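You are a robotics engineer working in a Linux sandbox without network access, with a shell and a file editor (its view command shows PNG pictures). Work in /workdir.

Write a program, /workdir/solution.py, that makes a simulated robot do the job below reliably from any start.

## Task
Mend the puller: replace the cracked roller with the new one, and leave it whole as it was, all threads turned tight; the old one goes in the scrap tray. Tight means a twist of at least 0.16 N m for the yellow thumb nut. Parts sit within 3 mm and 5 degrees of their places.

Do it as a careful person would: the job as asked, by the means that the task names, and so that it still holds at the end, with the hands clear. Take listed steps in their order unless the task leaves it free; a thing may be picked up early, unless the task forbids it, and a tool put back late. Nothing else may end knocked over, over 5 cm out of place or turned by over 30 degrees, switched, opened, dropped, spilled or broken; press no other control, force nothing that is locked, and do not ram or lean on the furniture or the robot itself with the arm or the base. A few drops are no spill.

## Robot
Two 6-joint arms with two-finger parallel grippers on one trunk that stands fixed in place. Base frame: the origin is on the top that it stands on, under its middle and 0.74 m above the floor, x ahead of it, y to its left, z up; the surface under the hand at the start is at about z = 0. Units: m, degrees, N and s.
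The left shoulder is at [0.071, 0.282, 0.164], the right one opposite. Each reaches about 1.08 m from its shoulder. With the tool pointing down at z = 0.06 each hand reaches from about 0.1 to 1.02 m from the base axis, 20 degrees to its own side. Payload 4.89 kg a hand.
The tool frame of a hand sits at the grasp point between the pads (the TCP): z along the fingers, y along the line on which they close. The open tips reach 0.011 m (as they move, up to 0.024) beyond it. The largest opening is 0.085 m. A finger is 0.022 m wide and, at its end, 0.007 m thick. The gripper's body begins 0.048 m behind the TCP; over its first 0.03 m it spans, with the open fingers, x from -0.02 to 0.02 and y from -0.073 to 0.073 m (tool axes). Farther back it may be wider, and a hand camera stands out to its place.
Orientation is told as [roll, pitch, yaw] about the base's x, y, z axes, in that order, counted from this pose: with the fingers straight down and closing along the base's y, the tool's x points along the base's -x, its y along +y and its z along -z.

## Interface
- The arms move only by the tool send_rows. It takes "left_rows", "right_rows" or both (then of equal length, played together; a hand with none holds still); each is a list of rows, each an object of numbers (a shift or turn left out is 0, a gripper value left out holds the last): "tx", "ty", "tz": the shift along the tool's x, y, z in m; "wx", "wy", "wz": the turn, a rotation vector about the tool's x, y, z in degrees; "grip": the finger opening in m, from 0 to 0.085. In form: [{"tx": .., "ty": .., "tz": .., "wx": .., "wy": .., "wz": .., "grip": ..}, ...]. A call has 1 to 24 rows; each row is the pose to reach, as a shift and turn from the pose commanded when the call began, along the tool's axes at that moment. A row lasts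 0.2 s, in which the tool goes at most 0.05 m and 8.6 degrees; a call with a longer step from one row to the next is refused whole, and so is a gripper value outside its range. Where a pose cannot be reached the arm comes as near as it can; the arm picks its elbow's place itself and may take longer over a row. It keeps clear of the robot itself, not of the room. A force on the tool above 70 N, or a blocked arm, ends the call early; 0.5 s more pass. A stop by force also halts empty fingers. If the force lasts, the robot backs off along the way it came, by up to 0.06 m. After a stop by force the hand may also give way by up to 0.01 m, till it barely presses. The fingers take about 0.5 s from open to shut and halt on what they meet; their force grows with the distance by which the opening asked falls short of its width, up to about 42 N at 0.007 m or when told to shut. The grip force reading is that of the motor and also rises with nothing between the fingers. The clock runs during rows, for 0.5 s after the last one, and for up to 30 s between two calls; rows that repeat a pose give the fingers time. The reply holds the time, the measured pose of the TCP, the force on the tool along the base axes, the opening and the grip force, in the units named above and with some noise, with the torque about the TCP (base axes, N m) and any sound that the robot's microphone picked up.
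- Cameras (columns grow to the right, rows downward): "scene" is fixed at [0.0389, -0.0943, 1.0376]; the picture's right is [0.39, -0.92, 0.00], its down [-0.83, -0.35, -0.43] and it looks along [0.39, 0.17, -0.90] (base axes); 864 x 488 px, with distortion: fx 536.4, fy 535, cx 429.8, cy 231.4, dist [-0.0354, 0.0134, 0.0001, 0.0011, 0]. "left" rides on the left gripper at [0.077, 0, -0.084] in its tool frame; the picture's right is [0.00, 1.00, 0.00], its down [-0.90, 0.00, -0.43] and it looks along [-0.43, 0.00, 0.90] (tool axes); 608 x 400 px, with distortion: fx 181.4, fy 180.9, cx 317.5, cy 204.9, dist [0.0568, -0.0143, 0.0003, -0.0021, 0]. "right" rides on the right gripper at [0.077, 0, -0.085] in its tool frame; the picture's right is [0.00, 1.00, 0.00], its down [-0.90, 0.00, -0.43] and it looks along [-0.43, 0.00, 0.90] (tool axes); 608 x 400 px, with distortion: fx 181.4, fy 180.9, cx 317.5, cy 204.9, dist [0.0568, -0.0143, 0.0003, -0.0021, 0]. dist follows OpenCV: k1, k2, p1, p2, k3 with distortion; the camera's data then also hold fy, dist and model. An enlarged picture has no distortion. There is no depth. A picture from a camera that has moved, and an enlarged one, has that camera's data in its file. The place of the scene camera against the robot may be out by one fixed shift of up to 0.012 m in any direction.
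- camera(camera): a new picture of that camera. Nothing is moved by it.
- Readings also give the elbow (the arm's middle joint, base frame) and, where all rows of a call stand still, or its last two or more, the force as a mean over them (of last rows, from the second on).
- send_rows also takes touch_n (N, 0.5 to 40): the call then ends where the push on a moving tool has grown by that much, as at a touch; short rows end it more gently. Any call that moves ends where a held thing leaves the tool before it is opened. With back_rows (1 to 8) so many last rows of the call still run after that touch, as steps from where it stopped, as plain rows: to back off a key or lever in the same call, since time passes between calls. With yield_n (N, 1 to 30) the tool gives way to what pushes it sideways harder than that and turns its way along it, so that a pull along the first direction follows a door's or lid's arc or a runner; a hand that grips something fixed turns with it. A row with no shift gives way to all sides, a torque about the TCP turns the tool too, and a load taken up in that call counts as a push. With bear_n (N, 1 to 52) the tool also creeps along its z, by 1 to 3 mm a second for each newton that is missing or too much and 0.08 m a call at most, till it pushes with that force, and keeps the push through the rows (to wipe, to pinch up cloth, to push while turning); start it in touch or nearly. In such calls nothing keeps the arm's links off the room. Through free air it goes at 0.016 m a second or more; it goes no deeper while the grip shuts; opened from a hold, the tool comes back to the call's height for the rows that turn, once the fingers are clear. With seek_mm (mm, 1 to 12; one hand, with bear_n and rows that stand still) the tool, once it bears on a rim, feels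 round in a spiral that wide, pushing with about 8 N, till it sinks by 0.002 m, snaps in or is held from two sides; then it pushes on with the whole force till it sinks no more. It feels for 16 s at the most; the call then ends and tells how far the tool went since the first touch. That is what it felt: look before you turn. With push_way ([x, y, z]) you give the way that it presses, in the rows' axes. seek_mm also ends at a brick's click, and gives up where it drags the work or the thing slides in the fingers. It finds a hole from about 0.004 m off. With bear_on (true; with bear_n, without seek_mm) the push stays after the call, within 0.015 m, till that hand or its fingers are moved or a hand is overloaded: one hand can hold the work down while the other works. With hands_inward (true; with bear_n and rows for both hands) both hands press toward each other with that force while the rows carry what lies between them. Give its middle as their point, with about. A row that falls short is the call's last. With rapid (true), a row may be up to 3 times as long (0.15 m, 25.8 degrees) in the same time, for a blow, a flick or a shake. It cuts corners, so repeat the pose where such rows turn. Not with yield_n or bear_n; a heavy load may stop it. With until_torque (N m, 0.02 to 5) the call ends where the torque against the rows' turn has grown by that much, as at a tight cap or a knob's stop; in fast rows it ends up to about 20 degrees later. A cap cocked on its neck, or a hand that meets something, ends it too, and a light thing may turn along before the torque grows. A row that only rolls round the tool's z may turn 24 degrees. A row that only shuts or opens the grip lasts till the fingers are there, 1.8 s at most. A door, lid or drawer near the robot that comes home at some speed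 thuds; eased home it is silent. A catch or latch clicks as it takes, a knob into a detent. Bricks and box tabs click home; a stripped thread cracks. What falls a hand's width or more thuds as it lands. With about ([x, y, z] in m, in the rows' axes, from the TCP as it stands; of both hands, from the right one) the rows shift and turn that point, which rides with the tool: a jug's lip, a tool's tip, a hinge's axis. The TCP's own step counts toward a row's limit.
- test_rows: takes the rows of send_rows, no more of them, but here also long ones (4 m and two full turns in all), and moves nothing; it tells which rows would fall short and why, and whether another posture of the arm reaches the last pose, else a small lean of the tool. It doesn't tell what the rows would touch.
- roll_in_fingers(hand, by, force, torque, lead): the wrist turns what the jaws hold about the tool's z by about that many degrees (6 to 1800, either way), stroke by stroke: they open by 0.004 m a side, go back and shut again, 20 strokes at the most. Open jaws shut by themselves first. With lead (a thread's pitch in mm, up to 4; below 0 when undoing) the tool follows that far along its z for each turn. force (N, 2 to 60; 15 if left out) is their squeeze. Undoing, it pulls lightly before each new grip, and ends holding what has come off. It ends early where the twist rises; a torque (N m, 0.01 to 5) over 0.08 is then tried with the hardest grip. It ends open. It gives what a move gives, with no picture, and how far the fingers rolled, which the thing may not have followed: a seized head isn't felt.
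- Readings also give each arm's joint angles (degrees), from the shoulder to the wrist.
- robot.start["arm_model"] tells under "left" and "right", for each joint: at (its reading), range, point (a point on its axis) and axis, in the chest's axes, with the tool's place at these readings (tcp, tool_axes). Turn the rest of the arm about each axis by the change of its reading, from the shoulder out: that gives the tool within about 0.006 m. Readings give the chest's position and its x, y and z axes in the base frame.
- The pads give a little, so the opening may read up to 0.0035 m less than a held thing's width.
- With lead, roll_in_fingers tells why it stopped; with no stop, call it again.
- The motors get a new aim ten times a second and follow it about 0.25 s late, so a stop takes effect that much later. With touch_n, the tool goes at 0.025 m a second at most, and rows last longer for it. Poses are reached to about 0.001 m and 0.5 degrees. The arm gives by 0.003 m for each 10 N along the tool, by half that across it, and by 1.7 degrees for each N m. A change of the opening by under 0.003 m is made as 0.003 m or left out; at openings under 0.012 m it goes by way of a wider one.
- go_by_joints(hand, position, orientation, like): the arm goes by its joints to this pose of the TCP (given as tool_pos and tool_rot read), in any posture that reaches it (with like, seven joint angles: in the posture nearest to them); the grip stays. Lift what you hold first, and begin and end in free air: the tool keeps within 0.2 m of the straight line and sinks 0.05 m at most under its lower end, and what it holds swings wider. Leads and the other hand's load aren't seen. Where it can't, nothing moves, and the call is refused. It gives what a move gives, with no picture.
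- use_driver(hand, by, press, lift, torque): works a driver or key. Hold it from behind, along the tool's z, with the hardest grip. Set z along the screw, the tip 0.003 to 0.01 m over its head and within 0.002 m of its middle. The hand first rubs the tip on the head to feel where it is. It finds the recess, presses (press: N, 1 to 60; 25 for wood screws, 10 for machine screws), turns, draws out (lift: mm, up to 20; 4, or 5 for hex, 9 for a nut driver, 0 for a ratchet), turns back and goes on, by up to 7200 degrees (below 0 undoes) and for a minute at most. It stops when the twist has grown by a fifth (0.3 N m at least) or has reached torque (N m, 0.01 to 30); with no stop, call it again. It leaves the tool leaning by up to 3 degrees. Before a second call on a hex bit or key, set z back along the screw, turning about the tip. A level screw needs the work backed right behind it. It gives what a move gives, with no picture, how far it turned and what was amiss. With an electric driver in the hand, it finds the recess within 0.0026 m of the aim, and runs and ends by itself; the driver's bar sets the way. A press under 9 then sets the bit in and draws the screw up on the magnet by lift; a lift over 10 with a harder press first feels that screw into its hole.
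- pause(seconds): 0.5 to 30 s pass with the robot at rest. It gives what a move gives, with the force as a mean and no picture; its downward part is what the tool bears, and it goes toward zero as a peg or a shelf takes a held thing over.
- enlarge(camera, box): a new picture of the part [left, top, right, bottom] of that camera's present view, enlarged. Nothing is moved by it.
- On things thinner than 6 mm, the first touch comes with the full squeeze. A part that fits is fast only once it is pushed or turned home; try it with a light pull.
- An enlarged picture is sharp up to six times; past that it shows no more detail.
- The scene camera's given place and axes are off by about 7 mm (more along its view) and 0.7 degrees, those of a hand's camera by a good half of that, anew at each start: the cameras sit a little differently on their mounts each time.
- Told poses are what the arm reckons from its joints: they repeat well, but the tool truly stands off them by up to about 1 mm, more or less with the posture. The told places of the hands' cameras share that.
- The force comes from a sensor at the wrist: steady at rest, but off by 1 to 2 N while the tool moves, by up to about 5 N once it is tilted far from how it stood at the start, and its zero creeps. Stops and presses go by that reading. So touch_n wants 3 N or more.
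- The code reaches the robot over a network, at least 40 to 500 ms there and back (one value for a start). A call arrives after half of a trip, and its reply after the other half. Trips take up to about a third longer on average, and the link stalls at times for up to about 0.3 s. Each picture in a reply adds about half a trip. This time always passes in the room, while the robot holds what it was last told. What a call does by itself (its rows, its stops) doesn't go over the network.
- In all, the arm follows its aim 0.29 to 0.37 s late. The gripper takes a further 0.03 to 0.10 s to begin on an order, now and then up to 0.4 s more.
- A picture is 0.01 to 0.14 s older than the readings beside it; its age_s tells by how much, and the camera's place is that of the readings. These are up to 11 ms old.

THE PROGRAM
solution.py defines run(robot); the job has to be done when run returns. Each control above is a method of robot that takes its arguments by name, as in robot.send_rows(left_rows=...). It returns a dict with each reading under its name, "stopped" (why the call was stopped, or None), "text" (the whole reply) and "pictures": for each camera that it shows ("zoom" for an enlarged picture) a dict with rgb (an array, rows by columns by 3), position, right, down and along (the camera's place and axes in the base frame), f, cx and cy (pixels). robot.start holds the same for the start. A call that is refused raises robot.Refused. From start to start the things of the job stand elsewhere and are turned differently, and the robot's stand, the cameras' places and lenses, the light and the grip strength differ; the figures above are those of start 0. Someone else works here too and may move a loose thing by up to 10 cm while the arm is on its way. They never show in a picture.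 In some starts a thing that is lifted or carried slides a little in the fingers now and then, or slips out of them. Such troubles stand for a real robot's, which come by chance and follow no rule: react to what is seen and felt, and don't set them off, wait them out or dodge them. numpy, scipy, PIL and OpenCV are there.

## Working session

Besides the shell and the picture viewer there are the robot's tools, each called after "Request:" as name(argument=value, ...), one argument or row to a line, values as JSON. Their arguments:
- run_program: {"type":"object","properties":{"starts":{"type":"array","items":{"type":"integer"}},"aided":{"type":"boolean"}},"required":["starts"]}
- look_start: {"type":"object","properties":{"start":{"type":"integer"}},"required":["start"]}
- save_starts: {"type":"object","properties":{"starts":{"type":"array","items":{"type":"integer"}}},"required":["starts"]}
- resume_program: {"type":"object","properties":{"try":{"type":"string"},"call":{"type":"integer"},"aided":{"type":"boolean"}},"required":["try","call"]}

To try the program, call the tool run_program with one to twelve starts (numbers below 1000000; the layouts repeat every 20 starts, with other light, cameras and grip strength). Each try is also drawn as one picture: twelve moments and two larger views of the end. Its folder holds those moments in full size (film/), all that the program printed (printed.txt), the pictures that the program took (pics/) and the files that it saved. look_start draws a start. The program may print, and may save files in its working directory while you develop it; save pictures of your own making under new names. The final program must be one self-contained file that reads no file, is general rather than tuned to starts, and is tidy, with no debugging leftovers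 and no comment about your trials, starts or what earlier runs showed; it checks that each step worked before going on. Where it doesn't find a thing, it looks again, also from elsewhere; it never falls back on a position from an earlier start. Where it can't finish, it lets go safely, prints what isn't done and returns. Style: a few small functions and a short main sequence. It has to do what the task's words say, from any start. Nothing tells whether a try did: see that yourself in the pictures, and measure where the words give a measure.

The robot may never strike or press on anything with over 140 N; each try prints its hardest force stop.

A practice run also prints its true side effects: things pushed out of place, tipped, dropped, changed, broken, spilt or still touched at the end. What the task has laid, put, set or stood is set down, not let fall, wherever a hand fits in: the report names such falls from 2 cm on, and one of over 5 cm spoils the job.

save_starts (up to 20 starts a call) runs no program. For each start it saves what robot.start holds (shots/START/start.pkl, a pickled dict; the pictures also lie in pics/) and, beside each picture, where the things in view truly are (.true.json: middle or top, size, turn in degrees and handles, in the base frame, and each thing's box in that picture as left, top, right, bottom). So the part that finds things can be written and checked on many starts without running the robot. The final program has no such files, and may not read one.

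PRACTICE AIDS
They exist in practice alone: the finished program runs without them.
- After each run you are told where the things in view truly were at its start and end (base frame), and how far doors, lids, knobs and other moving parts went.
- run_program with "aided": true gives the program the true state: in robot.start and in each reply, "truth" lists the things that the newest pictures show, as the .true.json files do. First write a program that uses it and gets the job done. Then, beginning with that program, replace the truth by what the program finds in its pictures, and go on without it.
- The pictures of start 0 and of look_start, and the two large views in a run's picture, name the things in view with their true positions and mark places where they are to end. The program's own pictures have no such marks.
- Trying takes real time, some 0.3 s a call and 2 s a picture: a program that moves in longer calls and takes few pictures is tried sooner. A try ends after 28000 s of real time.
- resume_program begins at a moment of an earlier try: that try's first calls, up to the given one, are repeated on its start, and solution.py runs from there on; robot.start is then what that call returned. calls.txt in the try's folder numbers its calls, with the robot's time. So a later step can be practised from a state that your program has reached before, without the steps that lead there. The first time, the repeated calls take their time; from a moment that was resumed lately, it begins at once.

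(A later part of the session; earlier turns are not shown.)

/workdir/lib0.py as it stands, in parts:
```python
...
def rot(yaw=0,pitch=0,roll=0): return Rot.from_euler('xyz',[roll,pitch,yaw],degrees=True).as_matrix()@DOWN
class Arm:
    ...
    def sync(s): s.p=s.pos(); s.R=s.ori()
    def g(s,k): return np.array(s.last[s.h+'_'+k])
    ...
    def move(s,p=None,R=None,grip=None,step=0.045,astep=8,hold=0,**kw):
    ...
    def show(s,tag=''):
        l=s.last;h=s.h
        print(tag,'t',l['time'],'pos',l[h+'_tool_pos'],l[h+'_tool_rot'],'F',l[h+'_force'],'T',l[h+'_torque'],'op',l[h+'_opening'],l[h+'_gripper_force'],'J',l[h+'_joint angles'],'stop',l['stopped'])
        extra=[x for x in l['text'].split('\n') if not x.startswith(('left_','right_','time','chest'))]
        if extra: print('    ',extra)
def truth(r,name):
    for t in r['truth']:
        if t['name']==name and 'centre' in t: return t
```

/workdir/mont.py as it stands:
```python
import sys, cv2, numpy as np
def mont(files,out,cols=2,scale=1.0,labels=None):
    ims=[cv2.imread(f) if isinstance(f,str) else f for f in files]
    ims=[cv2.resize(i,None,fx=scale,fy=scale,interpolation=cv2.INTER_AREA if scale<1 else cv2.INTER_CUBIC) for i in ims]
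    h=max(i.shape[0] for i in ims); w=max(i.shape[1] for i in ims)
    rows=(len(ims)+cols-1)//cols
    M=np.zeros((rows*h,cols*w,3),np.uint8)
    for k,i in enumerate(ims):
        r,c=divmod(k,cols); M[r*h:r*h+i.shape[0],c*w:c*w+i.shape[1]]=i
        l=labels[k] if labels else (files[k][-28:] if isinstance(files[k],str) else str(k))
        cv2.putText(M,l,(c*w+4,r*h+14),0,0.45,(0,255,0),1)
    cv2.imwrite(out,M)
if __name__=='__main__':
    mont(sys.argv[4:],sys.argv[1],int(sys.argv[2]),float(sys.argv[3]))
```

View /workdir/v/a.png

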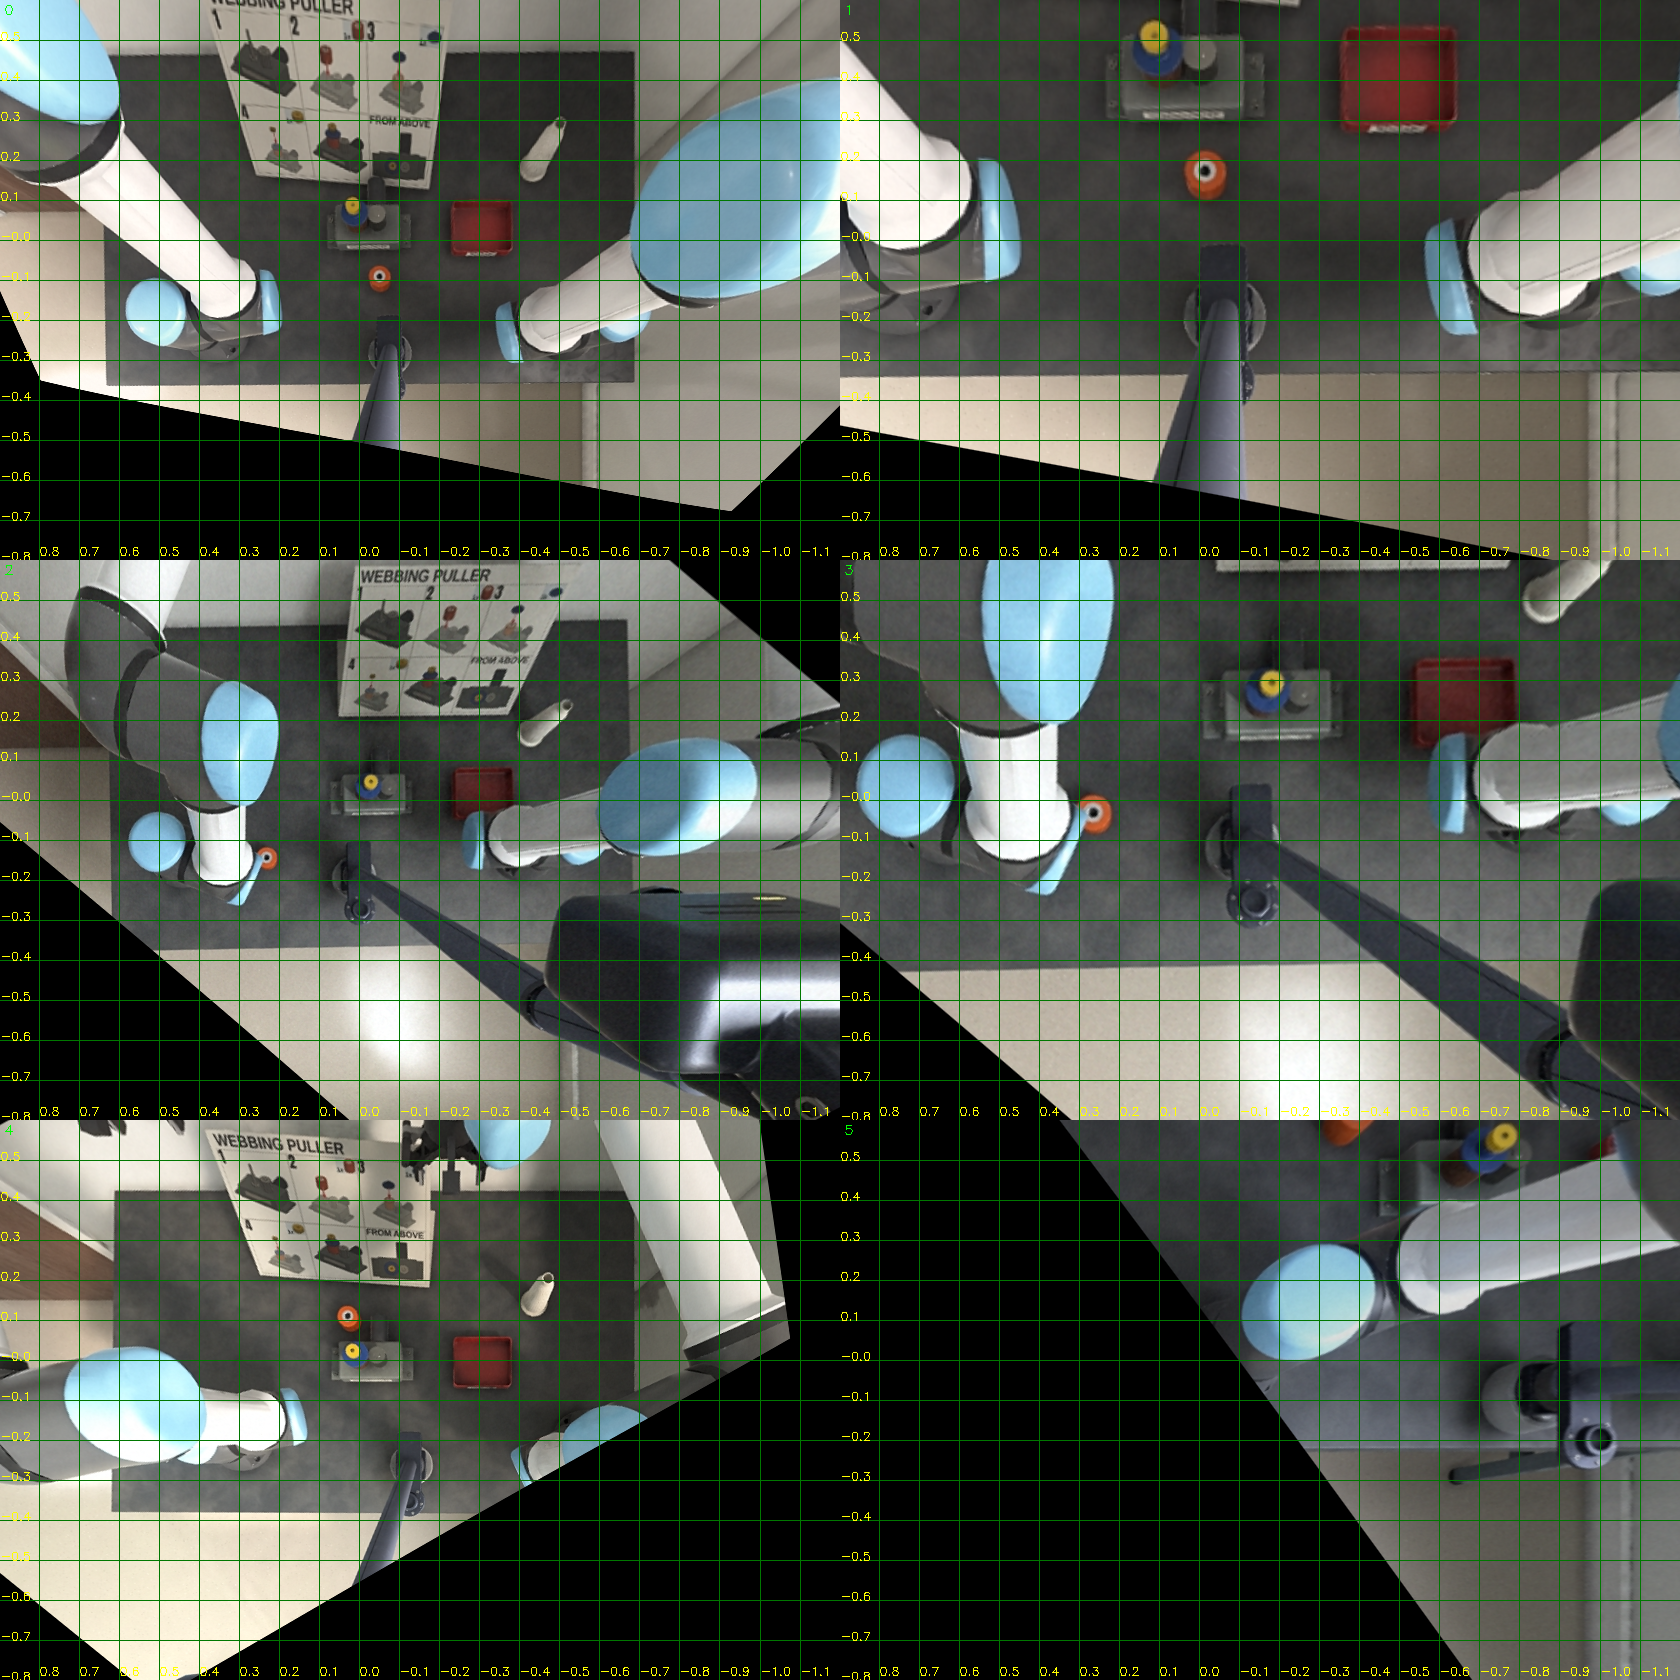

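```bash
cd /workdir; cat >> lib0.py <<'E'
def project(p,X):
    A=np.array([p['right'],p['down'],p['along']]); c=(np.array(X,float).reshape(-1,3)-p['position'])@A.T
    K=np.array([[p['f'],0,p['cx']],[0,p.get('fy',p['f']),p['cy']],[0,0,1.]])
    return cv2.projectPoints(c,np.zeros(3),np.zeros(3),K,np.array(p.get('dist',[0]*5),float))[0].reshape(-1,2)
def zoom(robot,cam,X,half=0.05,full=None):
    p=full or robot.camera(camera=cam)['pictures'][cam]
    u,v=project(p,X)[0]; r=p['f']*half/((np.array(X)-p['position'])@p['along'])
    r=max(r,33)
    z=robot.enlarge(camera=cam,box=[int(max(0,u-r)),int(max(0,v-r)),int(min(607,u+r)),int(min(399,v+r))])
    return z['pictures']['zoom']
def tr(r):
    for t in r['truth']:
        if t['name'] in ('new roller','guide flange','yellow thumb nut','cracked roller'): print('    ',t['name'],t['centre'],t['yaw'],t['tilt'])
E
cat > body.py <<'E'
def run(robot):
    L=Arm(robot,'left'); R=Arm(robot,'right')
    n=np.array(truth(robot.start,'yellow thumb nut')['centre'])
    R.move([0.38,-0.45,0.35]); R.show()
    L.move([n[0],n[1]+0.05,0.33],rot(0))
    for yaw in (90,0,-90):
        L.move([n[0],n[1],0.17],rot(yaw),hold=1); L.show()
        zoom(robot,'left',n,0.04)
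    L.move([n[0],n[1],0.17],grip=0.045)
    L.move([n[0],n[1],0.131],step=0.02,hold=1); L.show()
    zoom(robot,'left',n,0.04)
    L.move(grip=0.0); L.show('shut')
    L.last=robot.pause(seconds=0.5); L.show()
    zoom(robot,'left',n,0.04)
    for k in range(3):
        t0=time.time()
        L.last=robot.roll_in_fingers(hand='left',by=-360,force=40,lead=-1.25); L.show('roll'); print(time.time()-t0)
        r=robot.camera(camera='left'); tr(r)
        zoom(robot,'left',n,0.04,r['pictures']['left'])
E
cat lib0.py body.py > solution.py
```

```text
(no output)
```

Request:
run_program(
  starts=[0],
  aided=true,
)

```text
start 0: the program ran to its end; ended at 123 s after 28 calls; force stops 0; side effects: none; picture: runs/004_start0/film.png
truly, at the start (base frame, m): new roller middle [0.343, 0.23, 0.02], turned 41.0 degrees; guide flange middle [0.3, 0.024, 0.098], turned -90.0 degrees; yellow thumb nut middle [0.3, 0.024, 0.114], turned -90.0 degrees; cracked roller middle [0.3, 0.024, 0.07], turned -90.0 degrees; scrap tray top [0.3, -0.27, 0.004], turned 90.0 degrees; leaflet middle [0.546, -0.043, 0.133], turned -93.0 degrees; thread cone middle [0.453, -0.4, 0.068], turned 3.0 degrees; scrap tray middle [0.3, -0.27, 0.015], turned -90.0 degrees
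truly, at the end (base frame, m): new roller middle [0.343, 0.23, 0.02], turned 41.0 degrees; guide flange middle [0.3, 0.024, 0.098], turned -90.0 degrees; yellow thumb nut middle [0.3, 0.024, 0.118], turned -90.0 degrees; cracked roller middle [0.3, 0.024, 0.07], turned -90.0 degrees; scrap tray top [0.3, -0.27, 0.004], turned 90.0 degrees; leaflet middle [0.546, -0.043, 0.133], turned -93.0 degrees; thread cone middle [0.453, -0.4, 0.068], turned 3.0 degrees; scrap tray middle [0.3, -0.27, 0.015], turned -90.0 degrees
0.0, 117.9, 117.0, 89.8, 131.9] stop None
     ["left joints allow a turn about the tool's z of: [300.0, -40.0]"]
 t 11.7 pos [0.3001, 0.0241, 0.1695] [-0.2, 0.0, 0.1] F [0.4, 0.4, 0.1] T [-0.08, 0.06, -0.02] op 0.0853 0.1 J [41.9, -1.0, 0.0, 117.9, 117.1, 89.9, 42.0] stop None
     ["left joints allow a turn about the tool's z of: [210.0, -130.0]"]
 t 15.2 pos [0.3001, 0.0239, 0.1694] [0.0, -0.1, -90.0] F [0.3, -0.1, -0.2] T [0.01, 0.05, -0.01] op 0.0853 0.0 J [41.9, -0.9, 0.0, 117.8, 117.0, 89.9, -48.1] stop None
     ["left joints allow a turn about the tool's z of: [120.0, -220.0]"]
 t 17.8 pos [0.3001, 0.0235, 0.1309] [0.0, -0.1, -90.0] F [0.1, 0.1, 0.1] T [-0.03, 0.01, -0.01] op 0.0452 0.1 J [41.9, 2.1, 0.0, 121.3, 123.5, 90.0, -48.0] stop None
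     ["left joints allow a turn about the tool's z of: [120.0, -220.0]"]
shut t 19.7 pos [0.3, 0.0235, 0.1312] [0.0, -0.2, -90.0] F [0.1, 0.6, 1.3] T [-0.17, 0.04, -0.03] op 0.0299 41.7 J [41.9, 2.1, 0.0, 121.3, 123.6, 89.9, -48.1] stop None
     ["left joints allow a turn about the tool's z of: [120.0, -220.0]"]
 t 20.7 pos [0.3, 0.0235, 0.1312] [0.1, -0.3, -90.0] F [-0.1, 0.4, 1.1] T [-0.2, 0.0, -0.01] op 0.0299 42.7 J [41.9, 2.0, 0.0, 121.4, 123.6, 89.8, -48.1] stop None
roll t 53.8 pos [0.3001, 0.0241, 0.1325] [-0.1, -0.3, 89.6] F [0.6, 0.2, 0.1] T [-0.05, 0.08, 0.0] op 0.0445 0.0 J [42.1, 2.1, 0.0, 121.0, 123.0, 90.3, 131.7] stop None
     ['fingers rolled: -360.0', 'strokes: 4']
23.54205083847046
     new roller [0.343, 0.23, 0.02] 41.0 0
     guide flange [0.3, 0.024, 0.098] -90.0 0
     yellow thumb nut [0.3, 0.024, 0.116] -89.0 0
     cracked roller [0.3, 0.024, 0.07] -90.0 0
roll t 87.9 pos [0.3001, 0.0245, 0.1339] [0.3, -0.3, 89.9] F [0.0, 0.1, 0.4] T [-0.03, 0.02, -0.02] op 0.0445 0.0 J [41.9, 2.0, 0.0, 120.7, 122.3, 90.0, 131.8] stop None
     ['fingers rolled: -360.0', 'strokes: 3']
22.52329921722412
     new roller [0.343, 0.23, 0.02] 41.0 0
     guide flange [0.3, 0.024, 0.098] -90.0 0
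     yellow thumb nut [0.3, 0.024, 0.117] -90.0 0
     cracked roller [0.3, 0.024, 0.07] -90.0 0
roll t 122.7 pos [0.3001, 0.0239, 0.1354] [0.2, 0.2, 90.0] F [-0.2, 0.5, 0.6] T [-0.09, -0.03, 0.0] op 0.0445 0.0 J [41.8, 1.7, 0.0, 120.9, 122.6, 89.7, 131.8] stop None
     ['fingers rolled: -360.0', 'strokes: 3']
21.747872352600098
     new roller [0.343, 0.23, 0.02] 41.0 0
     guide flange [0.3, 0.024, 0.098] -90.0 0
     yellow thumb nut [0.3, 0.024, 0.118] -90.0 0
     cracked roller [0.3, 0.024, 0.07] -90.0 0
```

```bash
cd /workdir; ls runs/004_start0/pics/*.png; cat runs/004_start0/calls.txt | tr '\n' ';'; python3 mont.py v/a.png 3 1 runs/004_start0/pics/*zoom.png runs/004_start0/pics/0[0-9][1-9]_left.png; cat runs/004_start0/pics/*zoom.json | head -c 700
```

```text
runs/004_start0/pics/000_left.png
runs/004_start0/pics/000_right.png
runs/004_start0/pics/000_scene.png
runs/004_start0/pics/005_left.png
runs/004_start0/pics/006_zoom.png
runs/004_start0/pics/008_left.png
runs/004_start0/pics/009_zoom.png
runs/004_start0/pics/012_left.png
runs/004_start0/pics/013_zoom.png
runs/004_start0/pics/016_left.png
runs/004_start0/pics/017_zoom.png
runs/004_start0/pics/021_left.png
runs/004_start0/pics/022_zoom.png
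runs/004_start0/pics/025_left.png
runs/004_start0/pics/026_zoom.png
runs/004_start0/pics/029_left.png
runs/004_start0/pics/030_zoom.png
runs/004_start0/pics/033_left.png
runs/004_start0/pics/034_zoom.png
1 2.1 s send_rows;2 4.9 s send_rows;3 8.2 s send_rows;4 8.2 s camera;5 8.3 s enlarge;6 11.7 s send_rows;7 11.7 s camera;8 11.9 s enlarge;9 15.2 s send_rows;10 15.2 s camera;11 15.4 s enlarge;12 16.5 s send_rows;13 17.8 s send_rows;14 17.8 s camera;15 17.9 s enlarge;16 19.7 s send_rows;17 20.7 s pause;18 20.8 s camera;19 20.9 s enlarge;20 53.8 s roll_in_fingers;21 53.9 s camera;22 54.0 s enlarge;23 87.9 s roll_in_fingers;24 88.0 s camera;25 88.1 s enlarge;26 122.7 s roll_in_fingers;27 122.8 s camera;28 122.9 s enlarge;{"position": [0.3007, -0.0521, 0.2553], "right": [-1.0, -0.0008, 0.001], "down": [-0.0002, 0.9044, 0.4268], "along": [-0.0012, 0.4268, -0.9044], "f": 800.8, "cx": 303.7, "cy": 158.5, "age_s": 0.094}{"position": [0.2234, 0.0242, 0.2549], "right": [-0.0022, 1.0, -0.0027], "down": [0.9025, 0.0031, 0.4307], "along": [0.4307, -0.0016, -0.9025], "f": 800.8, "cx": 305.8, "cy": 158.5, "age_s": 0.085}{"position": [0.3001, 0.1011, 0.2547], "right": [1.0, 0.0004, 0.0003], "down": [0.0002, -0.9022, 0.4312], "along": [0.0004, -0.4312, -0.9022], "f": 792.4, "cx": 307.9, "cy": 156.8, "age_s": 0.076}{"position": [0.3003, 0.1006, 0.2161], "right": [1.0, 0.0006, 0.0008], "down": [0.0002, -0.9024, 0.4309], "al
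```

View /workdir/v/a.png

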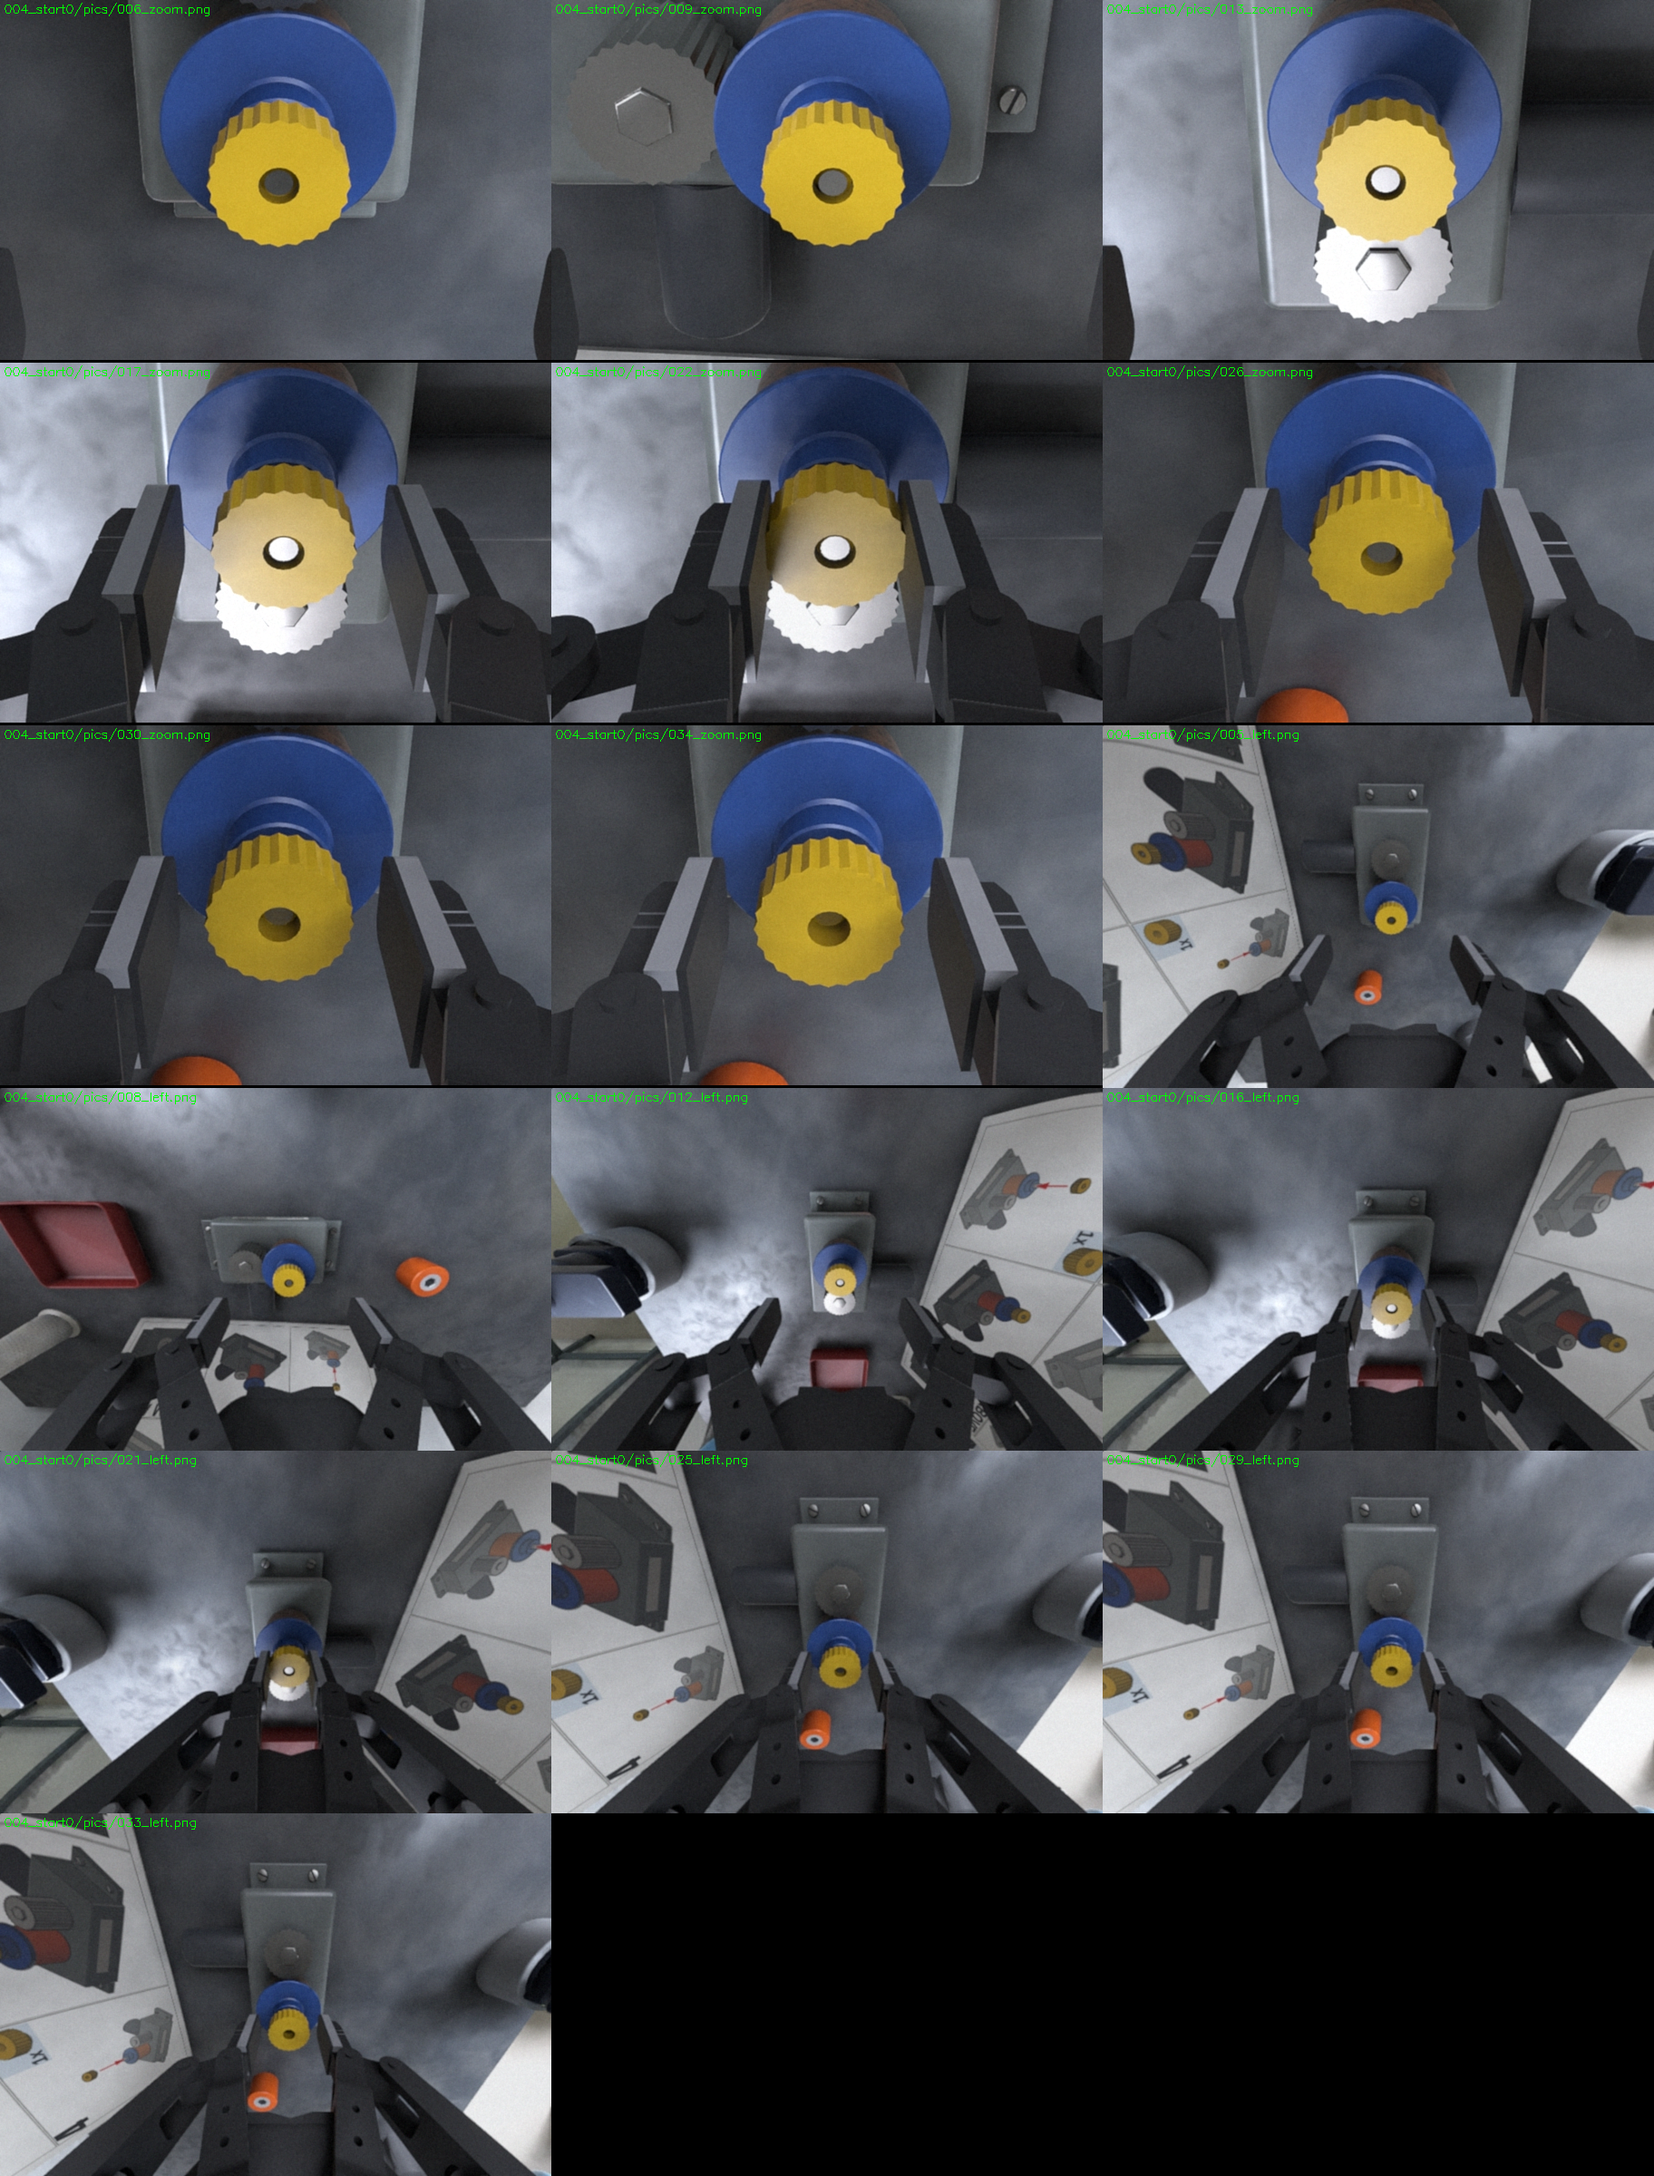

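```bash
cd /workdir; cat > body.py <<'E'
def run(robot):
    L=Arm(robot,'left'); R=Arm(robot,'right')
    n=np.array([0.3,0.024,0.114])
    for k in range(2):
        t0=time.time()
        L.last=robot.roll_in_fingers(hand='left',by=-1800,force=30,lead=-1.25); L.show('roll'); print(time.time()-t0)
        r=robot.camera(camera='left'); tr(r)
        zoom(robot,'left',n,0.04,r['pictures']['left'])
        if L.g('gripper_force')>5: break
    L.sync()
    L.move(L.p+[0,0,0.02],step=0.005); L.show()
    r=robot.camera(camera='left'); tr(r)
    zoom(robot,'left',n,0.04,r['pictures']['left'])
E
cat lib0.py body.py > solution.py
```

```text
(no output)
```

Request:
resume_program(
  try="runs/004_start0",
  call=26,
  aided=true,
)

```text
start 0: the program ran to its end; ended at 218 s after 9 calls; force stops 0; side effects: wp nut is still touched; picture: runs/005_start0/film.png
truly, at the start (base frame, m): new roller middle [0.343, 0.23, 0.02], turned 41.0 degrees; guide flange middle [0.3, 0.024, 0.098], turned -90.0 degrees; yellow thumb nut middle [0.3, 0.024, 0.114], turned -90.0 degrees; cracked roller middle [0.3, 0.024, 0.07], turned -90.0 degrees; scrap tray top [0.3, -0.27, 0.004], turned 90.0 degrees; leaflet middle [0.546, -0.043, 0.133], turned -93.0 degrees; thread cone middle [0.453, -0.4, 0.068], turned 3.0 degrees; scrap tray middle [0.3, -0.27, 0.015], turned -90.0 degrees
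truly, at the end (base frame, m): new roller middle [0.343, 0.23, 0.02], turned 41.0 degrees; guide flange middle [0.3, 0.024, 0.098], turned -90.0 degrees; yellow thumb nut middle [0.3, 0.024, 0.147], turned -70.0 degrees; cracked roller middle [0.3, 0.024, 0.07], turned -90.0 degrees; scrap tray top [0.3, -0.27, 0.004], turned 90.0 degrees; leaflet middle [0.546, -0.043, 0.133], turned -93.0 degrees; thread cone middle [0.453, -0.4, 0.068], turned 3.0 degrees; scrap tray middle [0.3, -0.27, 0.015], turned -90.0 degrees
roll t 185.0 pos [0.3002, 0.0241, 0.1378] [-0.1, 0.0, 109.8] F [0.1, -0.3, 0.0] T [0.02, 0.01, -0.02] op 0.0445 0.0 J [42.0, 1.5, 0.0, 120.7, 122.3, 90.1, 151.8] stop None
     ['fingers rolled: -740.0', 'strokes: 5']
40.30443739891052
     new roller [0.343, 0.23, 0.02] 41.0 0
     guide flange [0.3, 0.024, 0.098] -90.0 0
     yellow thumb nut [0.3, 0.024, 0.121] -69.0 0
     cracked roller [0.3, 0.024, 0.07] -90.0 0
roll t 216.2 pos [0.3, 0.0244, 0.1441] [0.2, -0.3, 109.6] F [0.2, 0.1, -0.3] T [-0.04, 0.02, -0.02] op 0.0299 41.6 J [41.9, 1.1, 0.0, 119.9, 120.8, 90.0, 151.5] stop it has come off its thread and is still held
     ['fingers rolled: -360.0', 'strokes: 3', 'stopped: it has come off its thread and is still held']
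19.26328706741333
     new roller [0.343, 0.23, 0.02] 41.0 0
     guide flange [0.3, 0.024, 0.098] -90.0 0
     yellow thumb nut [0.3, 0.024, 0.127] -70.0 0
     cracked roller [0.3, 0.024, 0.07] -90.0 0
 t 217.9 pos [0.2999, 0.0243, 0.1645] [0.2, -0.3, 109.6] F [-0.4, -0.4, -0.5] T [0.05, -0.07, -0.02] op 0.0299 41.0 J [41.9, -0.4, 0.0, 118.0, 117.3, 90.0, 151.5] stop None
     ["left joints allow a turn about the tool's z of: [320.0, -20.0]"]
     new roller [0.343, 0.23, 0.02] 41.0 0
     guide flange [0.3, 0.024, 0.098] -90.0 0
     yellow thumb nut [0.3, 0.024, 0.147] -70.0 0
     cracked roller [0.3, 0.024, 0.07] -90.0 0
```

```bash
cd /workdir; cat runs/005_start0/calls.txt | tail -12 | tr '\n' ';'; cat > body.py <<'E'
def look(robot,cam,X,half=0.04):
    r=robot.camera(camera=cam); tr(r)
    zoom(robot,cam,X,half,r['pictures'][cam])
def run(robot):
    L=Arm(robot,'left'); R=Arm(robot,'right')
    n=np.array([0.3,0.024,0.114])
    L.move([0.3,0.024,0.18],rot(90))
    # side view with right cam
    R.move([0.3,-0.16,0.2],rot(90))
    R.move([0.3,-0.13,0.14],rot(90,0,0)@Rot.from_euler('y',-45,degrees=True).as_matrix()); R.show()
    look(robot,'right',[0.3,0.024,0.13],0.06)
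    R.move([0.3,-0.2,0.25],rot(90)); R.move([0.38,-0.45,0.35],rot(0))
    L.move([0.2,0.15,0.18]); L.move([0.2,0.15,0.04]); L.show()
    L.move([0.2,0.15,0.015],step=0.004,touch_n=4); L.show('nut down')
    L.move(grip=0.045); L.show()
    L.move([0.2,0.15,0.07]); look(robot,'left',[0.2,0.15,0.01])
    L.move([0.2,0.15,0.17]); L.move([0.3,0.024,0.16],grip=0.05); look(robot,'left',[0.3,0.024,0.105])
    L.move([0.3,0.024,0.1195],step=0.02,touch_n=5); L.show()
    L.move(grip=0.0); L.show('shut'); look(robot,'left',[0.3,0.024,0.105])
    for k in range(4):
        L.move(L.p+[0,0,0.004]); L.show('lift')
    L.move([0.3,0.024,0.17],step=0.01); L.show(); look(robot,'left',[0.3,0.024,0.13],0.05)
    L.move([0.2,0.24,0.17]); L.move([0.2,0.24,0.045]);  L.move([0.2,0.24,0.015],step=0.004,touch_n=4); L.show('flange down')
    L.move(grip=0.05); L.move([0.2,0.24,0.07]); look(robot,'left',[0.2,0.24,0.01])
    L.move([0.2,0.24,0.17],grip=0.085); L.move([0.3,0.024,0.15]); look(robot,'left',[0.3,0.024,0.09])
    L.move([0.3,0.024,0.15],rot(0)); look(robot,'left',[0.3,0.024,0.09])
    L.move([0.3,0.024,0.15],rot(-90)); look(robot,'left',[0.3,0.024,0.09])
    L.move([0.3,0.024,0.088],grip=0.07,step=0.02); L.show()
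    L.move(grip=0.0); L.show('shut'); look(robot,'left',[0.3,0.024,0.09])
    for k in range(8):
        L.move(L.p+[0,0,0.004]); L.show('lift')
    L.move([0.3,0.024,0.17],step=0.01); L.show(); look(robot,'left',[0.3,0.024,0.13],0.06)
    L.move([0.3,-0.1,0.17]); look(robot,'left',[0.3,0.024,0.09],0.04)
E
cat lib0.py body.py > solution.py
```

```text
24 88.0 s camera;25 88.1 s enlarge;26 122.7 s roll_in_fingers;27 185.0 s roll_in_fingers;28 185.1 s camera;29 185.2 s enlarge;30 216.2 s roll_in_fingers;31 216.3 s camera;32 216.4 s enlarge;33 217.9 s send_rows;34 218.0 s camera;35 218.2 s enlarge;
```

Request:
resume_program(
  try="runs/005_start0",
  call=33,
  aided=true,
)

```text
start 0: the program ran to its end; ended at 277 s after 64 calls; force stops 3, the hardest at 102 N; side effects: none; picture: runs/006_start0/film.png
truly, at the start (base frame, m): new roller middle [0.343, 0.23, 0.02], turned 41.0 degrees; guide flange middle [0.3, 0.024, 0.098], turned -90.0 degrees; yellow thumb nut middle [0.3, 0.024, 0.114], turned -90.0 degrees; cracked roller middle [0.3, 0.024, 0.07], turned -90.0 degrees; scrap tray top [0.3, -0.27, 0.004], turned 90.0 degrees; leaflet middle [0.546, -0.043, 0.133], turned -93.0 degrees; thread cone middle [0.453, -0.4, 0.068], turned 3.0 degrees; scrap tray middle [0.3, -0.27, 0.015], turned -90.0 degrees
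truly, at the end (base frame, m): new roller middle [0.343, 0.23, 0.02], turned 41.0 degrees; guide flange middle [0.203, 0.239, 0.008], turned -90.0 degrees; yellow thumb nut middle [0.2, 0.149, 0.008], turned -90.0 degrees; cracked roller middle [0.3, 0.024, 0.07], turned -90.0 degrees; scrap tray top [0.3, -0.27, 0.004], turned 90.0 degrees; leaflet middle [0.546, -0.043, 0.133], turned -93.0 degrees; scrap tray middle [0.3, -0.27, 0.015], turned -90.0 degrees; thread cone middle [0.453, -0.4, 0.068], turned 3.0 degrees
J [41.8, 2.6, 0.0, 121.9, 124.5, 89.9, -47.9] stop None
     ["left joints allow a turn about the tool's z of: [120.0, -220.0]"]
lift t 271.9 pos [0.2998, 0.0244, 0.1248] [-0.1, -0.1, -89.8] F [12.6, -12.0, -53.7] T [-0.24, -0.23, 0.03] op 0.0075 41.7 J [41.8, 2.6, 0.0, 121.9, 124.5, 89.9, -47.9] stop None
     ["left joints allow a turn about the tool's z of: [120.0, -220.0]"]
lift t 272.8 pos [0.2998, 0.0244, 0.1248] [-0.1, -0.1, -89.8] F [15.3, -14.8, -64.1] T [-0.28, -0.29, -0.01] op 0.0075 41.5 J [41.8, 2.6, 0.0, 121.8, 124.5, 89.9, -48.0] stop None
     ["left joints allow a turn about the tool's z of: [120.0, -220.0]"]
lift t 273.7 pos [0.2998, 0.0244, 0.1248] [0.0, -0.1, -89.8] F [0.8, 0.2, 0.6] T [-0.01, 0.09, 0.11] op 0.0075 41.4 J [41.8, 2.6, 0.0, 121.9, 124.5, 89.9, -48.0] stop stopped in row 1 (left hand): the force on the tool passed its limit at 78 N (the readings are from after the stop); the commanded pose is now the measured one
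     ["left joints allow a turn about the tool's z of: [120.0, -220.0]", 'stops so far: 1, the hardest at 78 N', 'stopped in row 1 (left hand): the force on the tool passed its limit at 78 N (the readings are from after the stop); the commanded pose is now the measured one']
lift t 274.6 pos [0.2998, 0.0244, 0.1248] [0.0, -0.1, -89.8] F [2.7, -2.4, -8.4] T [-0.03, 0.04, 0.12] op 0.0075 41.4 J [41.8, 2.6, 0.0, 121.9, 124.6, 89.9, -48.0] stop None
     ["left joints allow a turn about the tool's z of: [120.0, -220.0]", 'stops so far: 1, the hardest at 78 N']
 t 276.0 pos [0.3003, 0.0248, 0.126] [-0.1, -0.1, -89.8] F [1.2, 2.1, -10.5] T [-0.1, 0.22, 0.03] op 0.0075 41.6 J [41.8, 2.5, 0.0, 121.7, 124.2, 89.9, -48.0] stop stopped in row 4 (left hand): the force on the tool passed its limit at 86 N (the readings are from after the stop); the commanded pose is now the measured one
     ["left joints allow a turn about the tool's z of: [120.0, -220.0]", 'stops so far: 2, the hardest at 86 N', 'stopped in row 4 (left hand): the force on the tool passed its limit at 86 N (the readings are from after the stop); the commanded pose is now the measured one']
     new roller [0.343, 0.23, 0.02] 41.0 0
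     guide flange [0.203, 0.239, 0.008] -90.0 0
     yellow thumb nut [0.2, 0.149, 0.008] -90.0 0
     cracked roller [0.3, 0.024, 0.07] -90.0 0
     new roller [0.343, 0.23, 0.02] 41.0 0
     guide flange [0.203, 0.239, 0.008] -90.0 0
     yellow thumb nut [0.2, 0.149, 0.008] -90.0 0
     cracked roller [0.3, 0.024, 0.07] -90.0 0
```

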